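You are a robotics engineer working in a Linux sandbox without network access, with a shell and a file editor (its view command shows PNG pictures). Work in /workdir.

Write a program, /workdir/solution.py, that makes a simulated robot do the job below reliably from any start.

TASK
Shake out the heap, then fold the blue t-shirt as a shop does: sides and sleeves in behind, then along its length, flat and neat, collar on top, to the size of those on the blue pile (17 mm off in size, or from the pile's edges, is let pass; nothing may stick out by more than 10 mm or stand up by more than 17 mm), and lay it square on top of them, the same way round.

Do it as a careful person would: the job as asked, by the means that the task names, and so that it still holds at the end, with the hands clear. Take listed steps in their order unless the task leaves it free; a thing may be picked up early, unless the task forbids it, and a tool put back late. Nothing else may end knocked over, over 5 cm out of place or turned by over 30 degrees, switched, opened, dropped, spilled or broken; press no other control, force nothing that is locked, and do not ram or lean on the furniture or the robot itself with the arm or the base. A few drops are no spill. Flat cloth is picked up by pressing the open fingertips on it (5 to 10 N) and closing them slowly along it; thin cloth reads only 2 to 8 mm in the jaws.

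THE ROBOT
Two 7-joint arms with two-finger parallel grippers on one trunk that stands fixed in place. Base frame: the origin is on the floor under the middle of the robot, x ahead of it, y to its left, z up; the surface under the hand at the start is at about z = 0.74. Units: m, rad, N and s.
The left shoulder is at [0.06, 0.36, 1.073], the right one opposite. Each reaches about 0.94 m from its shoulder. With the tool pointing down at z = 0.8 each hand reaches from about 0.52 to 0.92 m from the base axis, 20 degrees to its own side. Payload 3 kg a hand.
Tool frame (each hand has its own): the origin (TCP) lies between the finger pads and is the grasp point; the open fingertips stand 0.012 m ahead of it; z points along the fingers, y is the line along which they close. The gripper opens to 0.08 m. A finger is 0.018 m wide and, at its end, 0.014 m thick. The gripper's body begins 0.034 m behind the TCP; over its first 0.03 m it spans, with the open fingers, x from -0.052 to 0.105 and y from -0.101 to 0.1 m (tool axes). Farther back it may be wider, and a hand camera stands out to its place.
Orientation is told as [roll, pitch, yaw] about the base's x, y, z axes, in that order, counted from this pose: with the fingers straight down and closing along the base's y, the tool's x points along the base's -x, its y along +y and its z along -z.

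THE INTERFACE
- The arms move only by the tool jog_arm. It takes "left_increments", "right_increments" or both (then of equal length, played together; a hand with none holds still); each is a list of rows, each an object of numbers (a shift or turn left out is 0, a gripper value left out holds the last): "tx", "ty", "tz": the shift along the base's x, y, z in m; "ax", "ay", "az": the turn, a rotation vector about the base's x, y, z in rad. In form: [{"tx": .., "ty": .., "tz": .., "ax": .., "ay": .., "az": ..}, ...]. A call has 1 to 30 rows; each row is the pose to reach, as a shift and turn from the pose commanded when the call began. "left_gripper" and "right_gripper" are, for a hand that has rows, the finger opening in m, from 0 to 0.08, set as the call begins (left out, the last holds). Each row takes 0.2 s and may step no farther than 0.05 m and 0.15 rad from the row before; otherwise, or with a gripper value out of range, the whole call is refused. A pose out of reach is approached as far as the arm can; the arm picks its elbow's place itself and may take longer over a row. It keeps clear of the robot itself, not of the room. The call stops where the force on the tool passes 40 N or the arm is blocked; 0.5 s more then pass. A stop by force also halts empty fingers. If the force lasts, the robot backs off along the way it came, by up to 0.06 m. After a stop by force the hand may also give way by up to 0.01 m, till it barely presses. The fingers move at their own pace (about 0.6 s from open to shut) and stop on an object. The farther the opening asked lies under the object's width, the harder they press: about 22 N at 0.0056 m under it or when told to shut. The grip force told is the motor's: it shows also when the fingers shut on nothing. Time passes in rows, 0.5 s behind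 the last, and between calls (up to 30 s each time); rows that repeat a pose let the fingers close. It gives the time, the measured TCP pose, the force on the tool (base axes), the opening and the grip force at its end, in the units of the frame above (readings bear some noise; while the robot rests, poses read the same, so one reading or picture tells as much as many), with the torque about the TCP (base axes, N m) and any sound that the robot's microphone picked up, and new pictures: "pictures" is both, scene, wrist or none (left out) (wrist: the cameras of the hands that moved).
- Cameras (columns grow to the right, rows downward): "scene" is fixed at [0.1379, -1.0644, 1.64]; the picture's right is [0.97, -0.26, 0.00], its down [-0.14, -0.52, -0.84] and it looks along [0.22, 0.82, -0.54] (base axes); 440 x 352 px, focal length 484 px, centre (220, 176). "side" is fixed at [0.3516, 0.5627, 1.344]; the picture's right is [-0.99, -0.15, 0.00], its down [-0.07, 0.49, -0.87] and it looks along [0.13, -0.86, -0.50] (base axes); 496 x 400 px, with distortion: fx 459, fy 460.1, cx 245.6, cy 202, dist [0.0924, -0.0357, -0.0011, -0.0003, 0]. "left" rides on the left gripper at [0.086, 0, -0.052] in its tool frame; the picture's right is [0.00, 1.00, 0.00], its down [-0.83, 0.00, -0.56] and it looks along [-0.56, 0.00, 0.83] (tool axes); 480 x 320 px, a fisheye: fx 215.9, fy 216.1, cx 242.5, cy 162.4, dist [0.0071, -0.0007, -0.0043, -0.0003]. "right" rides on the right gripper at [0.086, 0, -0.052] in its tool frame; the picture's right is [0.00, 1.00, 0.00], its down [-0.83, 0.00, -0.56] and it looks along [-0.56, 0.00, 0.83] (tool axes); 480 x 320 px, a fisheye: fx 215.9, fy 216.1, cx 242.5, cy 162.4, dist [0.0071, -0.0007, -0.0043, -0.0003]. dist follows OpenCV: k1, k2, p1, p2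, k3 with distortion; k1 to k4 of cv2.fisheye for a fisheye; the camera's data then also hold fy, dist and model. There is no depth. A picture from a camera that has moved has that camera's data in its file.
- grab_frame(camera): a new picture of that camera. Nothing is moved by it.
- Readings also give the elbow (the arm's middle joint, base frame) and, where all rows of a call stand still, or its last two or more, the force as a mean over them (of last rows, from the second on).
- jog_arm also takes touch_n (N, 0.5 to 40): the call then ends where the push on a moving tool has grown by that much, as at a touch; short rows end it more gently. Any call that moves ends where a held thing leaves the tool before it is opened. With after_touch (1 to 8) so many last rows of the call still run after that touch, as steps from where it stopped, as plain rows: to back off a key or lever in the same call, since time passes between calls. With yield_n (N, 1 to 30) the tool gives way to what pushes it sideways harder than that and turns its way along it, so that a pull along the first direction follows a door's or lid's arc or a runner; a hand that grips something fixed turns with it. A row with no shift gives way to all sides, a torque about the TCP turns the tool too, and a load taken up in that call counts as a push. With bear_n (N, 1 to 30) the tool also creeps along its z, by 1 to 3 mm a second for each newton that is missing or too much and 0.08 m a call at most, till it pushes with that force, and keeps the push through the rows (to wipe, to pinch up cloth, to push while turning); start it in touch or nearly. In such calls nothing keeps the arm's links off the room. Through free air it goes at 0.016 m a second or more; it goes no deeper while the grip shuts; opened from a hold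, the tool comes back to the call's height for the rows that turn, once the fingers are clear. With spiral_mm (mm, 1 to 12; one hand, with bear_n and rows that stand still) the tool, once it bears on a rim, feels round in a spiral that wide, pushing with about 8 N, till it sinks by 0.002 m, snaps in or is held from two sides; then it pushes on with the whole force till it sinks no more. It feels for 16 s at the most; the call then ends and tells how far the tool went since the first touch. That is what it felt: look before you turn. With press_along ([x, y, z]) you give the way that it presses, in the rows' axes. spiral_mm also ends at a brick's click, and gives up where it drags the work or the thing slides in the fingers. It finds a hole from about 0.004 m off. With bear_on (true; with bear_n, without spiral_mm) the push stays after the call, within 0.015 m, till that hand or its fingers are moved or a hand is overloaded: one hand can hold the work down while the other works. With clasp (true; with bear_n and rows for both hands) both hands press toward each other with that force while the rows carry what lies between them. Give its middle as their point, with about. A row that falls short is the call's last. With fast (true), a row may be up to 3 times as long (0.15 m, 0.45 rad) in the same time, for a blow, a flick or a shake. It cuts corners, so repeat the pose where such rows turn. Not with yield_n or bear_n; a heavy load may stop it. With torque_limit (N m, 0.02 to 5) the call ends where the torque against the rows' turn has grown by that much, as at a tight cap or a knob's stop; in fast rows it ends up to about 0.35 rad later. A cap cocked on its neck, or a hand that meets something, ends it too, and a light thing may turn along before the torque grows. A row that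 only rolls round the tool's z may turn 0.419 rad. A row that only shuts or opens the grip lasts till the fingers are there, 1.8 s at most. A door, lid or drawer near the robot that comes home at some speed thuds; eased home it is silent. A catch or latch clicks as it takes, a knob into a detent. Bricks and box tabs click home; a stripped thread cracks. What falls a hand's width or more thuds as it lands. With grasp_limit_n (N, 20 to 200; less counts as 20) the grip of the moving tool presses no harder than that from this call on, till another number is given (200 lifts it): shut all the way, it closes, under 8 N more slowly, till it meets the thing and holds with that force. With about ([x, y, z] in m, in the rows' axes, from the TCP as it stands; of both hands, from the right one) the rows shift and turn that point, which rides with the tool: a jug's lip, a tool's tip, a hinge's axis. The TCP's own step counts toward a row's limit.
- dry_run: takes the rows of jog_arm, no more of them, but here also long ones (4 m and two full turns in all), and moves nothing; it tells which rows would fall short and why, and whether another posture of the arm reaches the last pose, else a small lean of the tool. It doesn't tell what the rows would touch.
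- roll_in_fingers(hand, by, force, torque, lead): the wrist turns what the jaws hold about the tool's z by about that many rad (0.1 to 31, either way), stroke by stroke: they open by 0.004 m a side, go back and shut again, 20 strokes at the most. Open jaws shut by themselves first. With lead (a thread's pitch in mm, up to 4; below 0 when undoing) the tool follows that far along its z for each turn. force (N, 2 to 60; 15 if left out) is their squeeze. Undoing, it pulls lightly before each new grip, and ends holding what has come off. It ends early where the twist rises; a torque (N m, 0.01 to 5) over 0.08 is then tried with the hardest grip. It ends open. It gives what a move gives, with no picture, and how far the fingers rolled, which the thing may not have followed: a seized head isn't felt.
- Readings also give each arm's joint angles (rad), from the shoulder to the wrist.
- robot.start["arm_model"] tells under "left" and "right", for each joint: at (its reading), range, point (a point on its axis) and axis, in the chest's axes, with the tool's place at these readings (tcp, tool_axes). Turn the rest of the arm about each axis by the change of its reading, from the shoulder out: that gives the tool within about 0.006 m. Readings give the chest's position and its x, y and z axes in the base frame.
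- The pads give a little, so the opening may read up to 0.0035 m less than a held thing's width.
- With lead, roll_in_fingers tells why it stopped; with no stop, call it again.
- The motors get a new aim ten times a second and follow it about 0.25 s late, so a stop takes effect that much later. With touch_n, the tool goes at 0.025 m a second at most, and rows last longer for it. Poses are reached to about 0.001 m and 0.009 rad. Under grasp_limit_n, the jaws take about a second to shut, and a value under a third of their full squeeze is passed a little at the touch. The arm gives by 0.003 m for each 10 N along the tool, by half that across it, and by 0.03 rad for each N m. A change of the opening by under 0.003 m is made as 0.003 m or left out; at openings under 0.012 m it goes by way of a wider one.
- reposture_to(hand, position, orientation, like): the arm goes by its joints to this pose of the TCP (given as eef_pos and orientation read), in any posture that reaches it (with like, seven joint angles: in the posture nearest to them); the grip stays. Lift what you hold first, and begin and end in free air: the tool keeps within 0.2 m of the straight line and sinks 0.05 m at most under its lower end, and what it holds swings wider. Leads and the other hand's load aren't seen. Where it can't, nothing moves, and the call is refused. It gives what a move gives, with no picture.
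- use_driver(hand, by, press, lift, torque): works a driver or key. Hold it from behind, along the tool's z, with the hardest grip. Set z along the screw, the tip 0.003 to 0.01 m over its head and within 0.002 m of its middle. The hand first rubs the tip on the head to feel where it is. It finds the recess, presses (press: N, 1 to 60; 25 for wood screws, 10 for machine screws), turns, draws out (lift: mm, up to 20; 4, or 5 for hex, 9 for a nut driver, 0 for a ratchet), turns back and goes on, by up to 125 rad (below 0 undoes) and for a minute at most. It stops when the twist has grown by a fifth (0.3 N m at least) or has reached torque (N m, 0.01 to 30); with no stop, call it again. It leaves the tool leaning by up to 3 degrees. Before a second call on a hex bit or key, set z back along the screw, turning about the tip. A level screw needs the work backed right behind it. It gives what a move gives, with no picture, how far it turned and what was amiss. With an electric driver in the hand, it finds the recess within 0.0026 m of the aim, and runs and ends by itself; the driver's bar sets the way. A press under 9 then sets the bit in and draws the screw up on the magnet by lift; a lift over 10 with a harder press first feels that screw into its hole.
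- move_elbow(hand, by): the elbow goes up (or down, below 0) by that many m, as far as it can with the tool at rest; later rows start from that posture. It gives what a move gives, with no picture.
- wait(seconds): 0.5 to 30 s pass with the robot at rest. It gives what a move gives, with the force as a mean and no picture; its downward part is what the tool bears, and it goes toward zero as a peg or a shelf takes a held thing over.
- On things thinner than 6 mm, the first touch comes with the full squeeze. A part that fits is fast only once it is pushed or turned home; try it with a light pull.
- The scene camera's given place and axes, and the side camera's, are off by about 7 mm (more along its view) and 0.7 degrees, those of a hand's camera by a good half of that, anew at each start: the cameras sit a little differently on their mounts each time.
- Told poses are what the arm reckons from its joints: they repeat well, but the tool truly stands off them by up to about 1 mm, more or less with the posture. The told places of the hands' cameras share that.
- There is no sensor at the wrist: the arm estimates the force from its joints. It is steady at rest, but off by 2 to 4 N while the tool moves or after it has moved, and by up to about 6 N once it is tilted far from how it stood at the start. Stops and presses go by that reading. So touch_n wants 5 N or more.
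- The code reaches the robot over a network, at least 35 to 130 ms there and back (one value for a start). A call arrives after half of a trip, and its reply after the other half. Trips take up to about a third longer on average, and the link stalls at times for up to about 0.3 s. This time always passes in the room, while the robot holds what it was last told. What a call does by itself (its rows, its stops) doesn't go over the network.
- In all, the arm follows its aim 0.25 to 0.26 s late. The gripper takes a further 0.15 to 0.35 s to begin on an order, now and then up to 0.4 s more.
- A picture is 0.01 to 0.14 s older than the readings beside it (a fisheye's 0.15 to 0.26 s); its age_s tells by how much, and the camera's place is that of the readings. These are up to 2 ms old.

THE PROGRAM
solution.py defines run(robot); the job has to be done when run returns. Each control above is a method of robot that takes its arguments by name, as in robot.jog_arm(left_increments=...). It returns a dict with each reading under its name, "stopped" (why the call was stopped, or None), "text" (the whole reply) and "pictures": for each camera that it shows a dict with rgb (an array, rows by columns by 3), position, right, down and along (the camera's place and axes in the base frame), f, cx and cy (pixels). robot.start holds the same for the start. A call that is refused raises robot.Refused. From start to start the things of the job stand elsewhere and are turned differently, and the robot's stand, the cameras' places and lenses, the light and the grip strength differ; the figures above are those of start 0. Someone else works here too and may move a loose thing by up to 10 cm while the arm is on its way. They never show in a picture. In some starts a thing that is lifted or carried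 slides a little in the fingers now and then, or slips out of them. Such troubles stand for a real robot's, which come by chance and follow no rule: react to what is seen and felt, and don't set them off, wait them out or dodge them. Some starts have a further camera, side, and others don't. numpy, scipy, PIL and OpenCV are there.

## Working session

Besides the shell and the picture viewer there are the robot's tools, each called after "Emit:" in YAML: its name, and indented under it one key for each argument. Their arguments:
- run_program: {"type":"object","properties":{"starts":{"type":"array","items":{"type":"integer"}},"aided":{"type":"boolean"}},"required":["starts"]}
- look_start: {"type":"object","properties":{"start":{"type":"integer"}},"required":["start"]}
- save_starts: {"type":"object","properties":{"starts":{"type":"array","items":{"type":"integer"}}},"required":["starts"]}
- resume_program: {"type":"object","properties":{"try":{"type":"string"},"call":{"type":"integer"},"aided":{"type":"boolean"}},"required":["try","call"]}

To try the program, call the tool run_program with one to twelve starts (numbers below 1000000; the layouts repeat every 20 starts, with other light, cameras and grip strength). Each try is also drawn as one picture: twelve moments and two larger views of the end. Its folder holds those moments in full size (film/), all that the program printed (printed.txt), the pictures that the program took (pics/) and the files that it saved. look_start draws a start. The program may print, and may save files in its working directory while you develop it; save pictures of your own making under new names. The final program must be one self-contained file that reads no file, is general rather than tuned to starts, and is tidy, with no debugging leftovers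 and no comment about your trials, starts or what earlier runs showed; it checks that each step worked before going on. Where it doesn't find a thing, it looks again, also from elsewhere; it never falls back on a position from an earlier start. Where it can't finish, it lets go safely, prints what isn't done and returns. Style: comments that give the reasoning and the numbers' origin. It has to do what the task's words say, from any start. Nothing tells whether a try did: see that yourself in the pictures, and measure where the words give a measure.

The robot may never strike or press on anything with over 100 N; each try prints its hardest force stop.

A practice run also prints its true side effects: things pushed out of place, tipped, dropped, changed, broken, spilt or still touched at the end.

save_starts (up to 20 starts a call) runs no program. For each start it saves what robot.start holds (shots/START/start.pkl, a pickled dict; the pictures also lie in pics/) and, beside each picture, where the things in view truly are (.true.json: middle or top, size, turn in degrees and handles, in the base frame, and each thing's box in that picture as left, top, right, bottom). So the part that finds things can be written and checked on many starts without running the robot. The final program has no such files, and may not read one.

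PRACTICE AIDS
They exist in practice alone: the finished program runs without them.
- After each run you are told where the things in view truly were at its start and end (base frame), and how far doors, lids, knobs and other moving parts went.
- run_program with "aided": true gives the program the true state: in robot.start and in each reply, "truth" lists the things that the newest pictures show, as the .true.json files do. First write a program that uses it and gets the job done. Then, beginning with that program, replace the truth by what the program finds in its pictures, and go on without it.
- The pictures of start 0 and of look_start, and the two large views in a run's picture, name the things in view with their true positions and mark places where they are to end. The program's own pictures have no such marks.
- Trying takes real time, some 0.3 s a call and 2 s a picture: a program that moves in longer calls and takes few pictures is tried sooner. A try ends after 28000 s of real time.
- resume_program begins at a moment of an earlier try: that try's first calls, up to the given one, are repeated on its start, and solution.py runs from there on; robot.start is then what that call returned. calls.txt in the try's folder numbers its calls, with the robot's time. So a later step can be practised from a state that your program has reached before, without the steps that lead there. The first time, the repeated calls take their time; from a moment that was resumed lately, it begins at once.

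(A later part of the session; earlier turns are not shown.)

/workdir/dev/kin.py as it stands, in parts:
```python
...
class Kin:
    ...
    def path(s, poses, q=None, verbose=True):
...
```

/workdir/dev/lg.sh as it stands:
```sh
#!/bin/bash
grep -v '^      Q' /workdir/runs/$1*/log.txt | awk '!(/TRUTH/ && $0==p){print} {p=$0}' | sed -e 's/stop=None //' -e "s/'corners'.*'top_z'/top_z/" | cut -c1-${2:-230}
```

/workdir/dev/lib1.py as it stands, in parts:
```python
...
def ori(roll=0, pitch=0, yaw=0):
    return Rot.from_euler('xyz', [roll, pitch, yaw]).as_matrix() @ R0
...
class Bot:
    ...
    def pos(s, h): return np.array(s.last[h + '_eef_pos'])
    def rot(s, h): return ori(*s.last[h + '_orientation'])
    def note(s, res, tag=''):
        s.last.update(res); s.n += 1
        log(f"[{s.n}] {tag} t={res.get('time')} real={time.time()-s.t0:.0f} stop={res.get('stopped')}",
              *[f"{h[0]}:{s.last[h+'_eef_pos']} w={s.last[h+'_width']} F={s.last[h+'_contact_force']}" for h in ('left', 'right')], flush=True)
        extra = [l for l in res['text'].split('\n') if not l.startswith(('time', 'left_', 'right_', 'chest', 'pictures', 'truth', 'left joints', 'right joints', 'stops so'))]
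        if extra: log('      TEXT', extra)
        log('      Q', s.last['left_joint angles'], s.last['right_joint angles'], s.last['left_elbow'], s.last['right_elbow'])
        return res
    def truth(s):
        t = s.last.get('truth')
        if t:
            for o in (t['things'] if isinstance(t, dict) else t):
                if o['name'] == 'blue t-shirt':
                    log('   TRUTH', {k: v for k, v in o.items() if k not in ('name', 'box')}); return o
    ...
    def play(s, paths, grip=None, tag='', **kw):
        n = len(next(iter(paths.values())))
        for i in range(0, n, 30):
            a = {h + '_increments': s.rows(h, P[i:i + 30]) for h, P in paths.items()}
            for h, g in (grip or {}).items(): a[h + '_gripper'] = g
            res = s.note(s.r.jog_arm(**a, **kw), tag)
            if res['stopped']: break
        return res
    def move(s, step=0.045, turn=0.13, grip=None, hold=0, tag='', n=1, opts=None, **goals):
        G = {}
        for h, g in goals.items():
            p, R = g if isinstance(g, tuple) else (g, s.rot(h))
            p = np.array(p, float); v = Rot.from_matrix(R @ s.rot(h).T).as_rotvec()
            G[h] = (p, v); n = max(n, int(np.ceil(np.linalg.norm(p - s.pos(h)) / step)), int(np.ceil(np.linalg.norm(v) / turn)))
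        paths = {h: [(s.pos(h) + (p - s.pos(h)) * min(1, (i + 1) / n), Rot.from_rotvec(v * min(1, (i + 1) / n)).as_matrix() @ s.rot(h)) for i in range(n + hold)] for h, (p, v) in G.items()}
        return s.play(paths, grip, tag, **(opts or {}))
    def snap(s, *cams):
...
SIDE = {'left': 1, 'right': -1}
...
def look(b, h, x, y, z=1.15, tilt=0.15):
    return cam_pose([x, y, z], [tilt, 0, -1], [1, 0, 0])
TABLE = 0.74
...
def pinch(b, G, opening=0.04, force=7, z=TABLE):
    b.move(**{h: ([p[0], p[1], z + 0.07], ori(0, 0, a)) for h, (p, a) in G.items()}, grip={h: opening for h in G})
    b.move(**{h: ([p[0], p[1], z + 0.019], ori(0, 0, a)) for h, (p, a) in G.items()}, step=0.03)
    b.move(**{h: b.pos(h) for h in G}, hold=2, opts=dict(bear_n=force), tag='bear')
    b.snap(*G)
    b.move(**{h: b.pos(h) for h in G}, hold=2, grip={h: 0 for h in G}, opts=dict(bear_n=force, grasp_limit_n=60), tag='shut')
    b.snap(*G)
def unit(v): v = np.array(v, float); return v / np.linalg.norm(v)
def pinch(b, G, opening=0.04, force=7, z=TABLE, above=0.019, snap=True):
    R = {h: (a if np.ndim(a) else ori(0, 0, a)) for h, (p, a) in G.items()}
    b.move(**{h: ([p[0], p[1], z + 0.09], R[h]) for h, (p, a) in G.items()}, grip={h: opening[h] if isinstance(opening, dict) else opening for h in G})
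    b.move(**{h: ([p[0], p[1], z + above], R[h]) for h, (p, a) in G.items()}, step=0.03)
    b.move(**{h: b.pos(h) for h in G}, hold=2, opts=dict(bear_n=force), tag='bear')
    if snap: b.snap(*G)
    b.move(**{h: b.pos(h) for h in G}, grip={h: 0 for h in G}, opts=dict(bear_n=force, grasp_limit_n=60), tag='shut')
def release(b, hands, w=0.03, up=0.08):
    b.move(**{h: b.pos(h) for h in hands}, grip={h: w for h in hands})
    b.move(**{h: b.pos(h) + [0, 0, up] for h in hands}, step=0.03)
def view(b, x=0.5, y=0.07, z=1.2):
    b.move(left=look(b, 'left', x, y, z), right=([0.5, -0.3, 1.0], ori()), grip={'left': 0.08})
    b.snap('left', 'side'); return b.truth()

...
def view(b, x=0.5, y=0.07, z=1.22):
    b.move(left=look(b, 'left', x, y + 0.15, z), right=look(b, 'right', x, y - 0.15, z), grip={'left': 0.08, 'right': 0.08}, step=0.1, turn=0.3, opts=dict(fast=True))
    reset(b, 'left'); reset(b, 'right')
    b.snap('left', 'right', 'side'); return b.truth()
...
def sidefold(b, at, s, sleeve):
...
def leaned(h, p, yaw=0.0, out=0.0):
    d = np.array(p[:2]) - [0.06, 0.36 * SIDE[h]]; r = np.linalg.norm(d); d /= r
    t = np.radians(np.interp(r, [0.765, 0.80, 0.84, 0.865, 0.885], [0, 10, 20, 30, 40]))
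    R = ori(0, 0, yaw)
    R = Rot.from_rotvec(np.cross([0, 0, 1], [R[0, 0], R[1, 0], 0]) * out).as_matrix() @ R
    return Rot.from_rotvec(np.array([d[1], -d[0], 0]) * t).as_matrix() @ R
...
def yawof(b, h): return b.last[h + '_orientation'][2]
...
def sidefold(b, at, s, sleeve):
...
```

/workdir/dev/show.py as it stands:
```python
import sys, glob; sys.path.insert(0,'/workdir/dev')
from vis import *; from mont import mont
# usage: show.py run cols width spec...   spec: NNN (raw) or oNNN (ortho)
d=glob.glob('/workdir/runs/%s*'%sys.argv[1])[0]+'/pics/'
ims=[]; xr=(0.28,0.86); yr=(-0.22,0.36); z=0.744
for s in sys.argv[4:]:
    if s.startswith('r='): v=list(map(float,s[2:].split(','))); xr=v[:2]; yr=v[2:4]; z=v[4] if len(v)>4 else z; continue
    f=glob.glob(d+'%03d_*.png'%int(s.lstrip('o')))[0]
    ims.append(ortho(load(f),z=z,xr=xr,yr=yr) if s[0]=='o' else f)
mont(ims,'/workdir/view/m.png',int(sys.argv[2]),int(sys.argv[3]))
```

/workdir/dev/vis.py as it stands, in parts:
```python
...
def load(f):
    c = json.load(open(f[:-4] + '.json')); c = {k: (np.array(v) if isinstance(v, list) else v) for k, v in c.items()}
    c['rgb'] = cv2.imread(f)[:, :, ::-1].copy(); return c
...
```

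```bash
cd /workdir; cat > dev/e10.py <<'E'
def shirt_frame(o):
    A, B = np.array(o['own_corners'][0][:2]), np.array(o['own_corners'][1][:2]); N = np.array(o['neck'][:2])
    O = (A + B) / 2; v = unit(N - O); return O, v, np.array([v[1], -v[0]])
def run(robot):
    b = Bot(robot); H = np.pi / 2
    y0 = 0.07; hw = 0.1415
    def both(x, z, **k): b.move(left=([x, y0 + hw, z], ori(0, 0, -H)), right=([x, y0 - hw, z], ori(0, 0, H)), **k)
    both(0.30, 1.18, hold=5); both(0.66, 0.80, step=0.035); both(0.695, 0.765, step=0.02)
    release(b, ['left', 'right'])
    o = view(b, x=0.52)
    O, v, u = shirt_frame(o)
    at = lambda a, c, z: np.r_[O + a * u + c * v, TABLE + z]
    for s in (1, -1):
        tip = max((np.array(p[:2]) for p in o['own_corners'][2:]), key=lambda p: s * p[1])
        sidefold(b, at, s, tip - 0.038 * v - 0.014 * s * u)
        o = view(b, x=0.52)
        O = np.array(o['neck'][:2]) - 0.42 * v
E
cat dev/lib1.py dev/e10.py > solution.py
```

```text
(no output)
```

Emit:
resume_program:
  try: "007_start0"
  call: 75
  aided: true

```text
start 0: the program ran to its end; ended at 175 s after 49 calls; force stops 0; side effects: none; picture: runs/013_start0/film.png
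truly, at the start (base frame, m): blue t-shirt middle [0.42, -0.087, 0.774], its own corners (two of the hem, then the upper outer ends) [[0.409, -0.12, 0.741], [0.398, -0.063, 0.742], [0.411, 0.026, 0.741], [0.463, -0.14, 0.741]], the middle of its top edge [0.415, -0.062, 0.797], 18% lying open; folded blue t-shirt middle [0.438, -0.314, 0.771], turned -75.0 degrees; icing bottle middle [0.548, -0.59, 0.791], turned -90.0 degrees; icing bottle middle [0.468, -0.59, 0.791], turned -90.0 degrees; folded blue t-shirt middle [0.448, -0.302, 0.75], turned -77.0 degrees; icing bottle middle [0.388, -0.59, 0.791], turned -90.0 degrees; grass nozzle middle [0.498, -0.66, 0.756], turned -90.0 degrees; star nozzle middle [0.438, -0.66, 0.759], turned -90.0 degrees; washing basket middle [0.773, -0.37, 0.777], turned -90.0 degrees; round nozzle middle [0.378, -0.66, 0.758], turned -90.0 degrees
truly, at the end (base frame, m): blue t-shirt middle [0.497, 0.049, 0.746], its own corners (two of the hem, then the upper outer ends) [[0.719, -0.083, 0.752], [0.708, 0.081, 0.755], [0.428, 0.082, 0.774], [0.408, -0.119, 0.741]], the middle of its top edge [0.306, 0.095, 0.743], 69% lying open
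```

```bash
cd /workdir; dev/lg.sh 013 | grep -e TRUTH -e TEXT -e shut -e arc;  ls runs/013*/pics/*.png | xargs -n1 basename | tr '\n' ' '; tail -1 runs/013*/calls.txt
```

```text
   TRUTH {'centre': [0.496, 0.082, 0.745], top_z: 0.772, 'own_corners': [[0.717, -0.085, 0.754], [0.719, 0.219, 0.754], [0.424, 0.277, 0.741], [0.394, -0.112, 0.744]], 'lies_open': 0.91, 'neck': [0.3, 0.095, 0.743]}
[18] shut t=128.2 real=140 l:[0.7129, 0.2143, 0.7542] w=0.0045 F=[-1.8, -0.2, 8.0] r:[0.4624, 0.2618, 0.7554] w=0.004 F=[-1.6, -0.7, 7.0]
[19] arc t=131.9 real=168 l:[0.7037, 0.1264, 0.7615] w=0.0045 F=[-3.8, -0.3, 0.6] r:[0.4157, 0.0829, 0.7692] w=0.004 F=[3.9, 1.8, 0.1]
   TRUTH {'centre': [0.494, 0.056, 0.747], top_z: 0.779, 'own_corners': [[0.721, -0.075, 0.754], [0.703, 0.094, 0.754], [0.425, 0.086, 0.774], [0.4, -0.112, 0.743]], 'lies_open': 0.69, 'neck': [0.303, 0.098, 0.745]}
[37] shut t=159.1 real=270 l:[0.4402, -0.1014, 0.754] w=0.0032 F=[-1.2, 1.6, 6.5] r:[0.6974, -0.0759, 0.755] w=0.002 F=[-0.1, 3.8, 6.7]
[38] arc t=161.8 real=291 l:[0.4377, -0.0841, 0.7832] w=0.0032 F=[-0.2, 0.8, -1.1] r:[0.6969, -0.0636, 0.7702] w=0.002 F=[0.7, -1.3, -1.5]
      TEXT ['left hand out of reach, approached as far as the arm can: row 4 (row 4: the arm would meet the other arm; short by 0.016 m and 0.0 rad)']
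      TEXT ['left hand out of reach, approached as far as the arm can: row 6 (row 6: the arm would meet the other arm; short by 0.018 m and 0.0 rad)']
   TRUTH {'centre': [0.497, 0.049, 0.746], top_z: 0.779, 'own_corners': [[0.719, -0.083, 0.752], [0.708, 0.081, 0.755], [0.428, 0.082, 0.774], [0.408, -0.119, 0.741]], 'lies_open': 0.69, 'neck': [0.306, 0.095, 0.743]}
098_side.png 109_left.png 110_right.png 111_side.png 132_left.png 133_right.png 134_side.png 154_left.png 155_right.png 156_side.png 124 175.1 s grab_frame
```

```bash
cd /workdir; python3 dev/show.py 013 3 560 r=0.24,0.82,-0.22,0.36 o109 o132 o154 111 134 156; grep -A2 '^\[38\]' runs/013*/log.txt | grep Q
```

```text
      Q [1.189, 0.613, -0.302, 2.065, 0.356, 0.511, 0.475] [0.258, 0.908, 0.213, 1.508, -0.244, 0.763, 0.579] [0.1749, 0.141, 1.2861] [0.3439, -0.2672, 1.2038]
```

View /workdir/view/m.png

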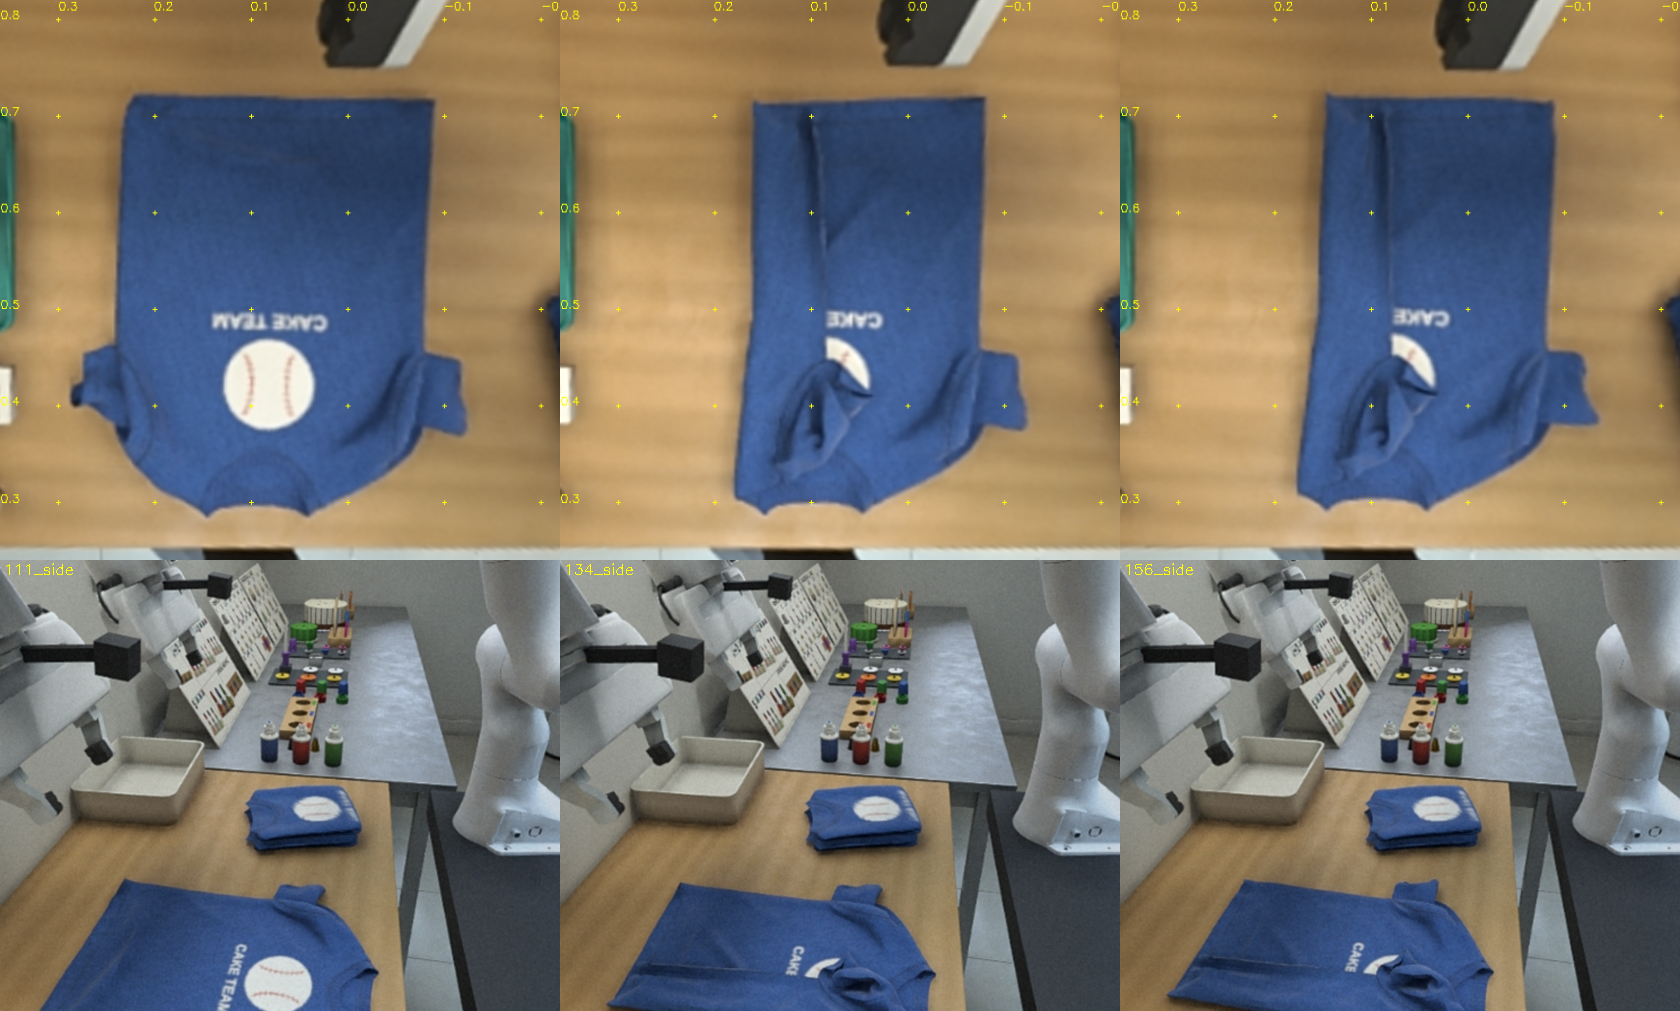

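```bash
cd /workdir; sed -n '76,90p' runs/013_start0/calls.txt | tr '\n' ';'; cat >> dev/lib1.py <<'E'

def curve(b, f, n, hands=SIDE, **kw):
    P = {h: [f(h, t) for t in np.linspace(0, 1, n + 1)[1:]] for h in hands}
    return b.play(P, **kw)
def arc(b, ends, rise, n=16, out=0.0):
    p0 = {h: b.pos(h) for h in ends}; yaw = {h: yawof(b, h) for h in ends}
    def f(h, t):
        a = np.pi * t; d = np.array(ends[h]) - p0[h]
        p = p0[h] + d * (1 - np.cos(a)) / 2 + [0, 0, rise * np.linalg.norm(d) / 2 * np.sin(a)]
        return p, leaned(h, p, yaw[h], out * min(1, 2 * t))
    curve(b, f, n, ends, tag='arc')
def sweep(b, d, hands=SIDE, w=0.03, lift=0.008, up=0.05):
    b.move(**{h: b.pos(h) for h in hands}, grip={h: w for h in hands})
    b.play({h: [(b.pos(h) + np.array(d) * t + [0, 0, lift * min(1, 4 * t)], b.rot(h)) for t in np.linspace(0, 1, 5)[1:]] + [(b.pos(h) + d + [0, 0, up * t], b.rot(h)) for t in (0.5, 1)] for h in hands})
def shirt_frame(o):
    A, B = np.array(o['own_corners'][0][:2]), np.array(o['own_corners'][1][:2]); N = np.array(o['neck'][:2])
    O = (A + B) / 2; v = unit(N - O); return O, v, np.array([v[1], -v[0]])
def peek(b, h, x=0.52, y=0.07, z=1.2):
    o = 'left' if h == 'right' else 'right'
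    b.move(**{h: look(b, h, x, y + 0.05 * SIDE[h], z), o: ([0.45, 0.36 * SIDE[o], 1.0], ori())}, grip={h: 0.08}, step=0.1, turn=0.3, opts=dict(fast=True))
    b.snap(h, 'side'); return b.truth()
E
cat > dev/e11.py <<'E'
def run(robot):
    b = Bot(robot); H = np.pi / 2
    b.move(left=([0.42, 0.26, 0.95], ori(0, 0, 0.1)), right=([0.42, -0.12, 0.95], ori(0, 0, 0.0)), step=0.1, turn=0.3, opts=dict(fast=True))
    pinch(b, {'left': ([0.415, 0.272], 0.1), 'right': ([0.388, -0.108], 0.0)}, 0.03, snap=False)
    b.move(left=[0.405, 0.285, 0.785], right=[0.39, -0.115, 0.785], step=0.015)
    b.move(left=[0.395, 0.302, 0.785], right=[0.385, -0.128, 0.785], step=0.008)
    b.move(left=[0.395, 0.305, 0.76], right=[0.385, -0.131, 0.76], step=0.012)
    b.snap('left', 'right')
    release(b, ['left', 'right'])
    peek(b, 'left')
E
cat dev/lib1.py dev/e11.py > solution.py
```

```text
76 100.8 s jog_arm;77 104.5 s jog_arm;78 105.7 s jog_arm;79 107.0 s jog_arm;80 108.9 s jog_arm;81 110.8 s jog_arm;82 112.5 s reposture_to;83 113.4 s reposture_to;84 113.5 s grab_frame;85 113.5 s grab_frame;86 113.6 s grab_frame;87 115.3 s jog_arm;88 117.3 s jog_arm;89 118.8 s jog_arm;90 120.0 s jog_arm;
```

Emit:
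resume_program:
  try: "013_start0"
  call: 86
  aided: true

```text
start 0: the program ran to its end; ended at 134 s after 15 calls; force stops 0; side effects: none; picture: runs/014_start0/film.png
truly, at the start (base frame, m): blue t-shirt middle [0.42, -0.087, 0.774], its own corners (two of the hem, then the upper outer ends) [[0.409, -0.12, 0.741], [0.398, -0.063, 0.742], [0.411, 0.026, 0.741], [0.463, -0.14, 0.741]], the middle of its top edge [0.415, -0.062, 0.797], 18% lying open; folded blue t-shirt middle [0.438, -0.314, 0.771], turned -75.0 degrees; icing bottle middle [0.548, -0.59, 0.791], turned -90.0 degrees; icing bottle middle [0.468, -0.59, 0.791], turned -90.0 degrees; folded blue t-shirt middle [0.448, -0.302, 0.75], turned -77.0 degrees; icing bottle middle [0.388, -0.59, 0.791], turned -90.0 degrees; grass nozzle middle [0.498, -0.66, 0.756], turned -90.0 degrees; star nozzle middle [0.438, -0.66, 0.759], turned -90.0 degrees; washing basket middle [0.773, -0.37, 0.777], turned -90.0 degrees; round nozzle middle [0.378, -0.66, 0.758], turned -90.0 degrees
truly, at the end (base frame, m): blue t-shirt middle [0.477, 0.091, 0.744], its own corners (two of the hem, then the upper outer ends) [[0.695, -0.071, 0.754], [0.692, 0.231, 0.754], [0.409, 0.306, 0.741], [0.392, -0.134, 0.741]], the middle of its top edge [0.29, 0.099, 0.743], 92% lying open; folded blue t-shirt middle [0.438, -0.314, 0.771], turned -75.0 degrees; folded blue t-shirt middle [0.448, -0.302, 0.75], turned -77.0 degrees; icing bottle middle [0.468, -0.59, 0.791], turned -90.0 degrees; icing bottle middle [0.388, -0.59, 0.791], turned -90.0 degrees; icing bottle middle [0.548, -0.59, 0.791], turned -90.0 degrees; star nozzle middle [0.438, -0.66, 0.759], turned -90.0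 degrees; grass nozzle middle [0.498, -0.66, 0.756], turned -90.0 degrees; round nozzle middle [0.378, -0.66, 0.758], turned -90.0 degrees; washing basket middle [0.793, -0.385, 0.777], turned -89.0 degrees
```

```bash
cd /workdir; dev/lg.sh 014 | tail -12;  ls runs/014*/pics/*.png | xargs -n1 basename | tr '\n' ' '; tail -1 runs/014*/calls.txt
```

```text
[4] bear t=120.4 real=16 l:[0.4145, 0.2728, 0.7564] w=0.0297 F=[-0.1, -0.5, 2.3] r:[0.3885, -0.1076, 0.7564] w=0.03 F=[-3.0, -1.0, 9.0]
[5] shut t=126.0 real=48 l:[0.4149, 0.2723, 0.7561] w=0.0035 F=[0.1, -0.5, 5.8] r:[0.3886, -0.1066, 0.7566] w=0.0043 F=[0.0, 2.9, 7.2]
[6]  t=127.1 real=55 l:[0.4044, 0.2861, 0.7818] w=0.0035 F=[-0.4, -0.4, -1.5] r:[0.3893, -0.1162, 0.781] w=0.004 F=[-0.4, 1.7, -2.1]
[7]  t=128.3 real=61 l:[0.3947, 0.3017, 0.7855] w=0.0035 F=[-0.4, -2.4, -1.3] r:[0.3847, -0.1277, 0.7848] w=0.004 F=[0.8, 1.5, -2.1]
[8]  t=129.4 real=67 l:[0.3953, 0.3043, 0.761] w=0.0035 F=[0.0, -0.6, 1.0] r:[0.385, -0.1317, 0.7609] w=0.004 F=[1.4, 2.7, -1.0]
[10] snap ('left', 'right') t=129.4 real=70
   TRUTH {'centre': [0.477, 0.091, 0.745], top_z: 0.768, 'own_corners': [[0.695, -0.071, 0.754], [0.692, 0.231, 0.754], [0.411, 0.309, 0.744], [0.388, -0.138, 0.741]], 'lies_open': 0.92, 'neck': [0.292, 0.098, 0.742]}
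[11]  t=130.8 real=77 l:[0.3953, 0.3046, 0.7596] w=0.0295 F=[-0.3, 0.5, 0.6] r:[0.3851, -0.1318, 0.7608] w=0.03 F=[0.5, 2.7, -1.2]
[12]  t=131.9 real=83 l:[0.395, 0.3046, 0.8394] w=0.0295 F=[0.1, -0.2, -2.5] r:[0.3854, -0.1315, 0.8405] w=0.03 F=[0.1, 0.2, -1.4]
[13]  t=133.5 real=86 l:[0.5739, 0.1204, 1.1171] w=0.08 F=[-1.1, 0.1, -2.9] r:[0.4492, -0.3594, 1.0004] w=0.03 F=[-1.3, 1.8, -1.6]
[15] snap ('left', 'side') t=133.5 real=88
   TRUTH {'centre': [0.477, 0.091, 0.744], top_z: 0.763, 'own_corners': [[0.695, -0.071, 0.754], [0.692, 0.231, 0.754], [0.409, 0.306, 0.741], [0.392, -0.134, 0.741]], 'lies_open': 0.92, 'neck': [0.29, 0.099, 0.743]}
113_side.png 124_left.png 125_right.png 130_left.png 131_side.png 101 133.6 s grab_frame
```

```bash
cd /workdir; python3 dev/show.py 014 2 700 r=0.24,0.82,-0.22,0.36 o130 131 124 125
```

```text
(no output)
```

View /workdir/view/m.png

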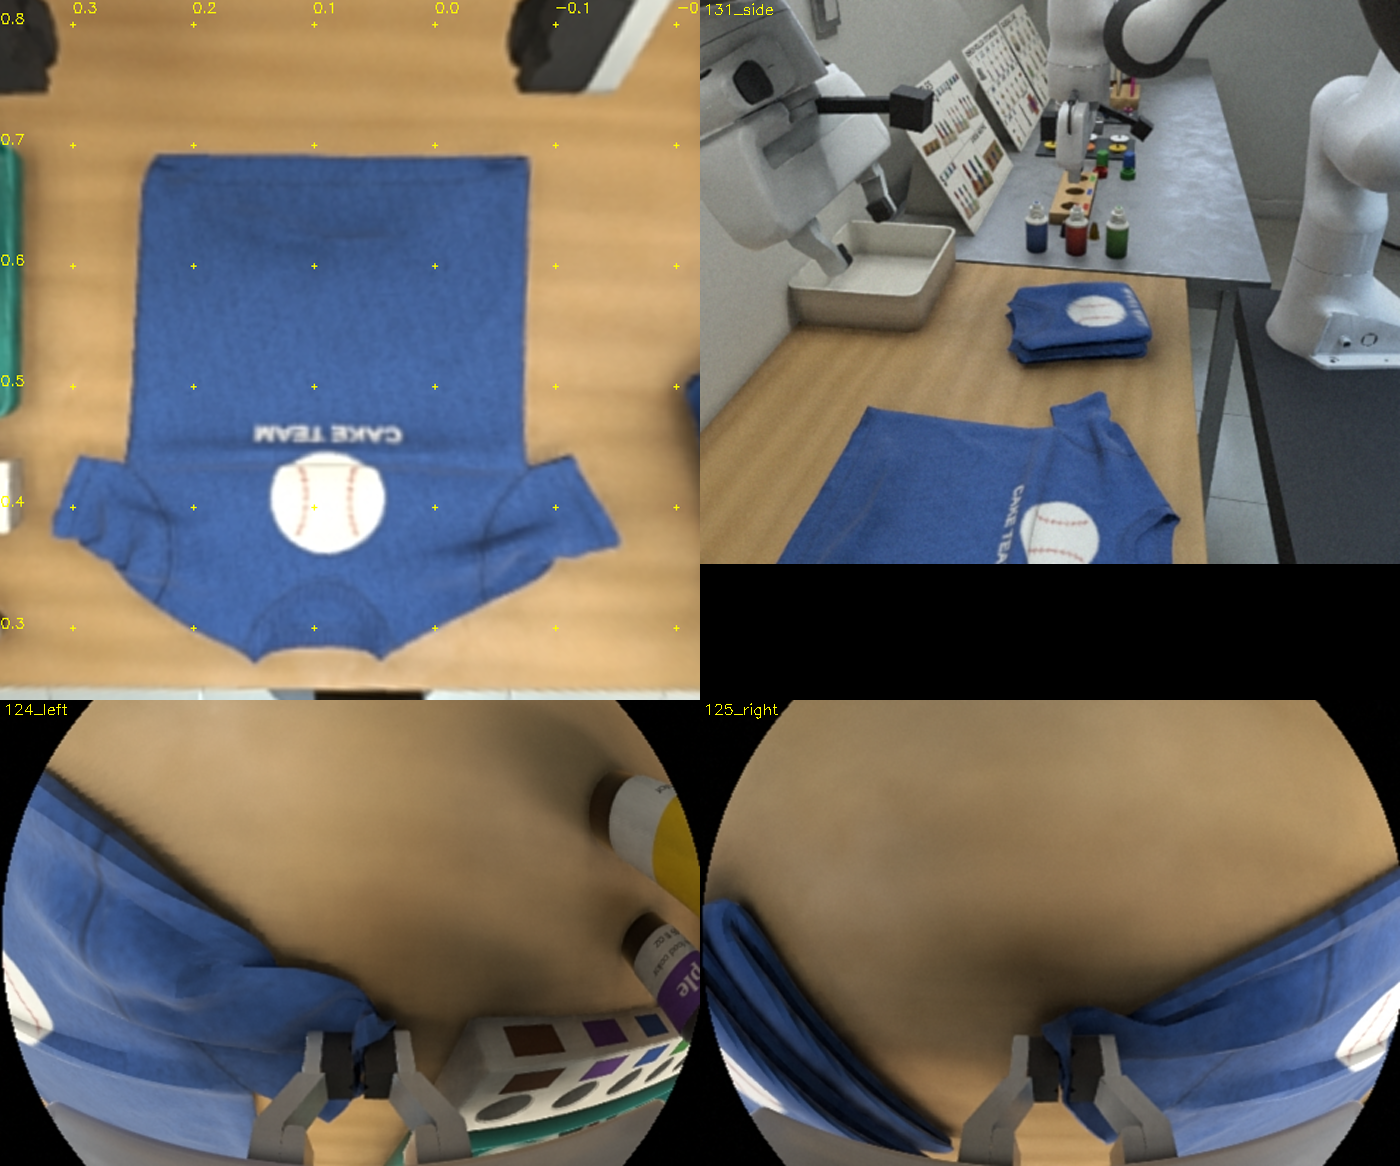

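```bash
cd /workdir; cat > dev/e12.py <<'E'
def onefold(b, h, p, yaw, d, z):
    b.move(**{h: ([p[0], p[1] + 0.0, 0.93], ori(0, 0, yaw))}, step=0.1, turn=0.3, opts=dict(fast=True))
    pinch(b, {h: (p, yaw)}, 0.03, snap=False)
    arc(b, {h: np.r_[np.array(p) + d, TABLE + z]}, 0.6)
    sweep(b, np.r_[0.025 * unit(d), 0], [h])
    b.move(**{h: b.pos(h) + [0, 0, 0.08]})
def run(robot):
    b = Bot(robot); H = np.pi / 2
    v = unit([-0.999, 0.03]); u = np.array([v[1], -v[0]])
    onefold(b, 'left', [0.675, 0.230], 0, -0.094 * u, 0.026)
    o = peek(b, 'left')
    tip = np.array(o['own_corners'][2][:2]) - [0.409, 0.306]
    onefold(b, 'left', np.array([0.400, 0.300]) + tip, 0.25, -0.218 * u, 0.03)
    o = peek(b, 'right')
    tip = np.array(o['own_corners'][3][:2]) - [0.392, -0.134]
    onefold(b, 'right', np.array([0.392, -0.130]) + tip, -0.4, 0.232 * u, 0.036)
    o = peek(b, 'right')
E
cat dev/lib1.py dev/e12.py > solution.py
```

```text
(no output)
```

Emit:
resume_program:
  try: "014_start0"
  call: 101
  aided: true

```text
start 0: the program ran to its end; ended at 190 s after 36 calls; force stops 0; side effects: none; picture: runs/015_start0/film.png
truly, at the start (base frame, m): blue t-shirt middle [0.42, -0.087, 0.774], its own corners (two of the hem, then the upper outer ends) [[0.409, -0.12, 0.741], [0.398, -0.063, 0.742], [0.411, 0.026, 0.741], [0.463, -0.14, 0.741]], the middle of its top edge [0.415, -0.062, 0.797], 18% lying open; folded blue t-shirt middle [0.438, -0.314, 0.771], turned -75.0 degrees; icing bottle middle [0.548, -0.59, 0.791], turned -90.0 degrees; icing bottle middle [0.468, -0.59, 0.791], turned -90.0 degrees; folded blue t-shirt middle [0.448, -0.302, 0.75], turned -77.0 degrees; icing bottle middle [0.388, -0.59, 0.791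], turned -90.0 degrees; grass nozzle middle [0.498, -0.66, 0.756], turned -90.0 degrees; star nozzle middle [0.438, -0.66, 0.759], turned -90.0 degrees; washing basket middle [0.773, -0.37, 0.777], turned -90.0 degrees; round nozzle middle [0.378, -0.66, 0.758], turned -90.0 degrees
truly, at the end (base frame, m): blue t-shirt middle [0.481, 0.088, 0.748], its own corners (two of the hem, then the upper outer ends) [[0.706, -0.004, 0.745], [0.681, 0.11, 0.755], [0.413, 0.081, 0.757], [0.4, 0.105, 0.764]], the middle of its top edge [0.289, 0.096, 0.744], 56% lying open; small dropper bottle middle [0.348, 0.411, 0.773], turned -65.0 degrees; small dropper bottle middle [0.308, 0.369, 0.773], turned -115.0 degrees; colour holder middle [0.418, 0.495, 0.753], turned -90.0 degrees; small dropper bottle middle [0.348, 0.495, 0.773], turned -115.0 degrees; small dropper bottle middle [0.308, 0.453, 0.773], turned -90.0 degrees; striped tea towel middle [0.607, 0.504, 0.767], its own corners [[0.62, 0.646, 0.766], [0.542, 0.504, 0.745], [0.688, 0.402, 0.747], [0.677, 0.488, 0.745]], 20% lying open; towel tray middle [0.593, 0.495, 0.752], turned -90.0 degrees; small dropper bottle middle [0.308, 0.537, 0.773], turned -65.0 degrees; small dropper bottle middle [0.348, 0.579, 0.773], turned -90.0 degrees; small dropper bottle middle [0.308, 0.621, 0.773], turned -115.0 degrees
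```

```bash
cd /workdir; dev/lg.sh 015 | grep -e TRUTH -e TEXT -e shut -e arc;  ls runs/015*/pics/*.png | xargs -n1 basename | tr '\n' ' '; tail -1 runs/015*/calls.txt
cat > dev/last.py <<'E'
import sys, glob, os, subprocess
# ortho views of all wrist pictures taken from high up, then the side views
import json
d=glob.glob('/workdir/runs/%s*'%sys.argv[1])[0]+'/pics/'
o=[];s=[]
for f in sorted(glob.glob(d+'*.png')):
    n=os.path.basename(f)[:3]
    if 'side' in f: s.append(n)
    elif 'scene' not in f and json.load(open(f[:-4]+'.json'))['position'][2]>1.05: o.append('o'+n)
k=len(o); subprocess.run(['python3','/workdir/dev/show.py',sys.argv[1],str(min(k,3)),'560',sys.argv[2] if len(sys.argv)>2 else 'r=0.24,0.82,-0.22,0.36']+o+s[-k:])
E
python3 dev/last.py 015
```

```text
[5] shut t=145.3 real=36 l:[0.6753, 0.2289, 0.754] w=0.0043 F=[-1.2, -2.8, 6.7] r:[0.4492, -0.3603, 0.9997] w=0.03 F=[-1.1, 2.2, -2.8]
[6] arc t=149.0 real=59 l:[0.6716, 0.1368, 0.7617] w=0.004 F=[0.0, 0.9, 2.2] r:[0.4495, -0.3601, 0.9996] w=0.03 F=[-1.9, 1.3, -1.7]
   TRUTH {'centre': [0.484, 0.087, 0.745], top_z: 0.768, 'own_corners': [[0.707, -0.064, 0.754], [0.686, 0.117, 0.755], [0.421, 0.303, 0.741], [0.393, -0.135, 0.741]], 'lies_open': 0.83, 'neck': [0.29, 0.099, 0.743]}
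[17] shut t=161.3 real=106 l:[0.413, 0.2966, 0.7556] w=0.0035 F=[-1.4, 0.5, 6.1] r:[0.4505, -0.3598, 1.0002] w=0.03 F=[-3.7, 0.8, -1.5]
[18] arc t=165.2 real=133 l:[0.4048, 0.0801, 0.7671] w=0.0035 F=[1.0, -0.9, 0.3] r:[0.4506, -0.3598, 1.0003] w=0.03 F=[-0.7, 3.6, -3.6]
   TRUTH {'centre': [0.482, 0.067, 0.746], top_z: 0.769, 'own_corners': [[0.707, -0.064, 0.754], [0.684, 0.116, 0.754], [0.412, 0.082, 0.765], [0.393, -0.135, 0.741]], 'lies_open': 0.73, 'neck': [0.29, 0.099, 0.744]}
[29] shut t=179.9 real=184 l:[0.4508, 0.358, 0.9994] w=0.0305 F=[0.8, -0.1, -1.1] r:[0.3941, -0.1299, 0.756] w=0.0037 F=[-1.4, 2.3, 5.4]
[30] arc t=183.6 real=212 l:[0.4508, 0.3579, 0.9994] w=0.0305 F=[0.8, 0.4, -1.3] r:[0.3982, 0.0999, 0.7729] w=0.0037 F=[0.6, 2.3, -0.4]
   TRUTH {'centre': [0.481, 0.088, 0.748], top_z: 0.781, 'own_corners': [[0.706, -0.004, 0.745], [0.681, 0.11, 0.755], [0.413, 0.081, 0.757], [0.4, 0.105, 0.764]], 'lies_open': 0.56, 'neck': [0.289, 0.096, 0.744]}
132_side.png 146_left.png 147_side.png 160_right.png 161_side.png 173_right.png 174_side.png 137 189.7 s grab_frame
```

View /workdir/view/m.png

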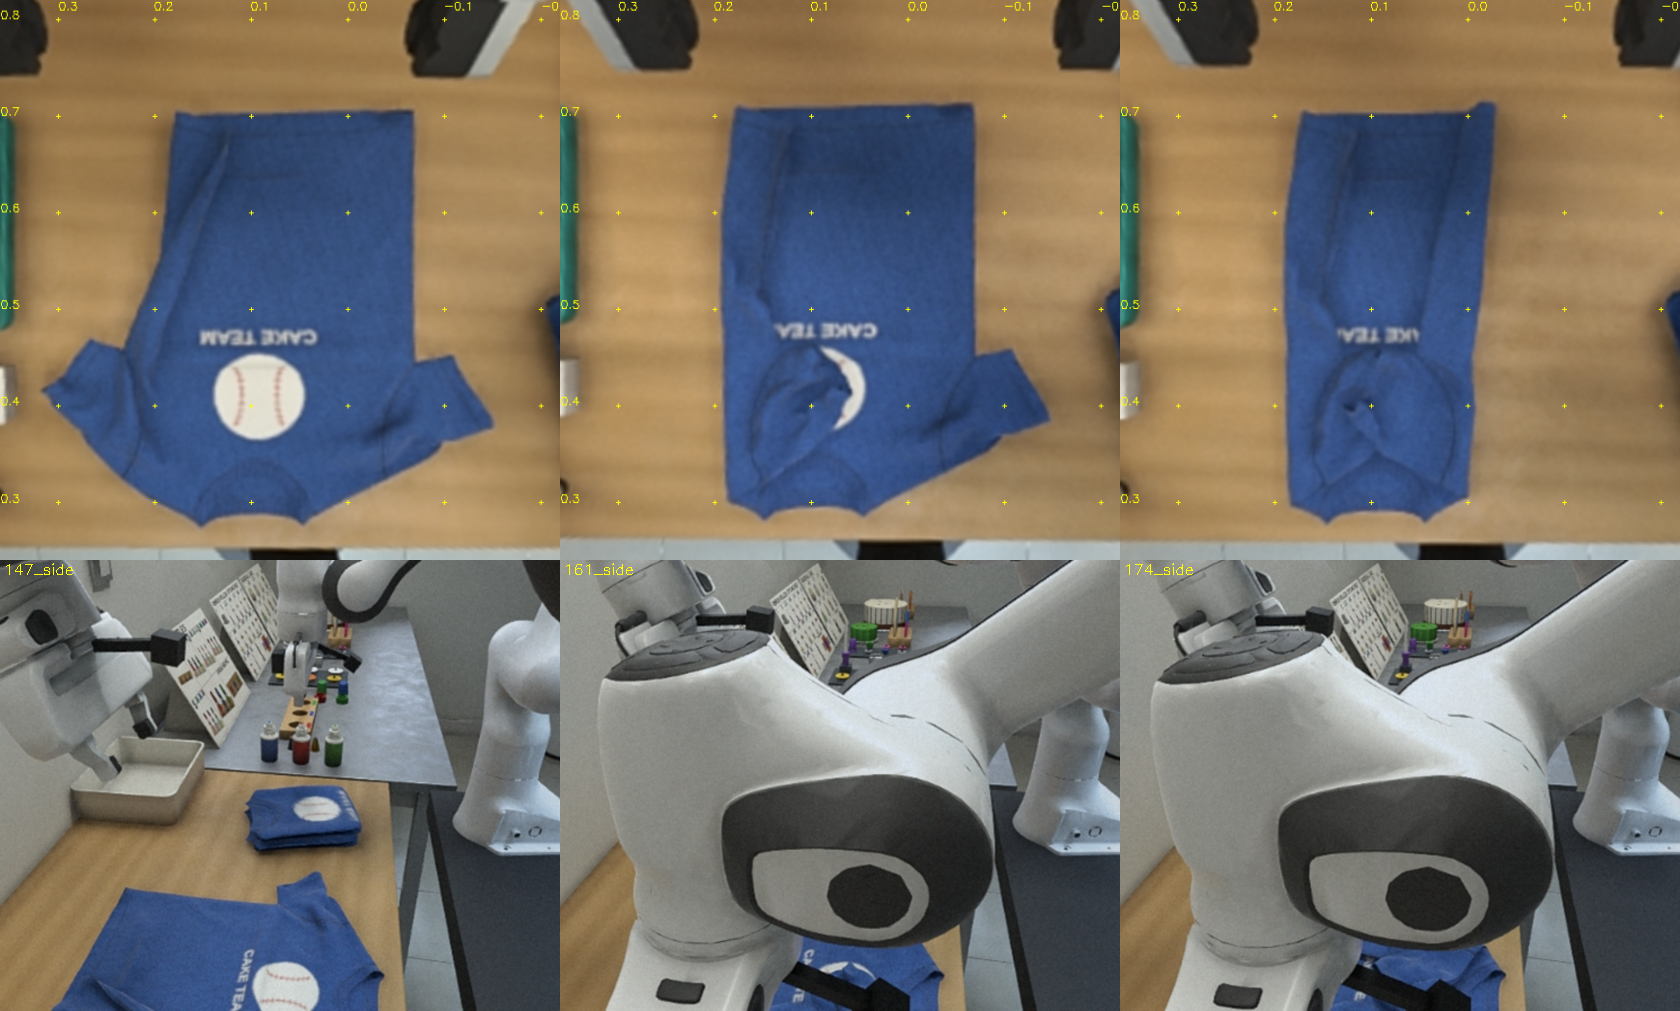

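```bash
cd /workdir; sed -i "s/w={s.last\[h+'_width'\]} F=/w={s.last[h+'_width']} g={s.last[h+'_finger_force']} F=/" dev/lib1.py; cat > dev/e13.py <<'E'
def run(robot):
    b = Bot(robot); H = np.pi / 2
    v = unit([-0.999, 0.03]); u = np.array([v[1], -v[0]]); O = np.array([0.289, 0.094]) - 0.42 * v
    at = lambda a, c, z: np.r_[O + a * u + c * v, TABLE + z]
    b.move(left=([0.42, 0.22, 0.95], ori(0, 0, -H)), right=([0.42, -0.05, 0.95], ori(0, 0, H)), step=0.1, turn=0.3, opts=dict(fast=True))
    pinch(b, {'left': (at(0.076, 0.385, 0), -H), 'right': (at(-0.076, 0.385, 0), H)}, 0.04, above=0.024, snap=True)
    b.snap('left', 'right')
    p0 = {h: b.pos(h) for h in SIDE}; ends = {'left': at(0.076, 0.022, 0.04), 'right': at(-0.076, 0.022, 0.04)}
    def f(h, t):
        a = np.pi * t; d = ends[h] - p0[h]
        p = p0[h] + d * (1 - np.cos(a)) / 2 + [0, 0, 0.6 * np.linalg.norm(d) / 2 * np.sin(a)]
        return p, leaned(h, p, -SIDE[h] * H, 0.2 * min(1, 2 * t))
    for t0 in (0, 1 / 3, 2 / 3):
        curve(b, lambda h, t: f(h, t0 + t / 3), 8); b.snap('left', 'right', 'scene')
    sweep(b, np.r_[-0.025 * v, 0])
    b.move(left=b.pos('left') + [-0.05, 0.05, 0.1], right=b.pos('right') + [-0.05, -0.05, 0.1])
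    peek(b, 'right', x=0.6, z=1.1); b.snap('scene')
E
cat dev/lib1.py dev/e13.py > solution.py
```

```text
(no output)
```

Emit:
resume_program:
  try: "015_start0"
  call: 137
  aided: true

```text
start 0: the program ran to its end; ended at 213 s after 28 calls; force stops 0; side effects: none; picture: runs/016_start0/film.png
truly, at the start (base frame, m): blue t-shirt middle [0.42, -0.087, 0.774], its own corners (two of the hem, then the upper outer ends) [[0.409, -0.12, 0.741], [0.398, -0.063, 0.742], [0.411, 0.026, 0.741], [0.463, -0.14, 0.741]], the middle of its top edge [0.415, -0.062, 0.797], 18% lying open; folded blue t-shirt middle [0.438, -0.314, 0.771], turned -75.0 degrees; icing bottle middle [0.548, -0.59, 0.791], turned -90.0 degrees; icing bottle middle [0.468, -0.59, 0.791], turned -90.0 degrees; folded blue t-shirt middle [0.448, -0.302, 0.75], turned -77.0 degrees; icing bottle middle [0.388, -0.59, 0.791], turned -90.0 degrees; grass nozzle middle [0.498, -0.66, 0.756], turned -90.0 degrees; star nozzle middle [0.438, -0.66, 0.759], turned -90.0 degrees; washing basket middle [0.773, -0.37, 0.777], turned -90.0 degrees; round nozzle middle [0.378, -0.66, 0.758], turned -90.0 degrees
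truly, at the end (base frame, m): blue t-shirt middle [0.622, 0.083, 0.755], its own corners (two of the hem, then the upper outer ends) [[0.703, -0.001, 0.746], [0.675, 0.105, 0.746], [0.646, 0.148, 0.749], [0.65, 0.035, 0.745]], the middle of its top edge [0.655, 0.086, 0.783], 28% lying open; small dropper bottle middle [0.348, 0.411, 0.773], turned -65.0 degrees; small dropper bottle middle [0.308, 0.369, 0.773], turned -115.0 degrees; colour holder middle [0.418, 0.495, 0.753], turned -90.0 degrees; small dropper bottle middle [0.348, 0.495, 0.773], turned -115.0 degrees; small dropper bottle middle [0.308, 0.453, 0.773], turned -90.0 degrees; striped tea towel middle [0.607, 0.504, 0.767], its own corners [[0.62, 0.646, 0.766], [0.542, 0.504, 0.745], [0.688, 0.402, 0.747], [0.677, 0.488, 0.745]], 20% lying open; towel tray middle [0.593, 0.495, 0.752], turned -90.0 degrees; small dropper bottle middle [0.308, 0.537, 0.773], turned -65.0 degrees; small dropper bottle middle [0.348, 0.579, 0.773], turned -90.0 degrees; small dropper bottle middle [0.308, 0.621, 0.773], turned -115.0 degrees
```

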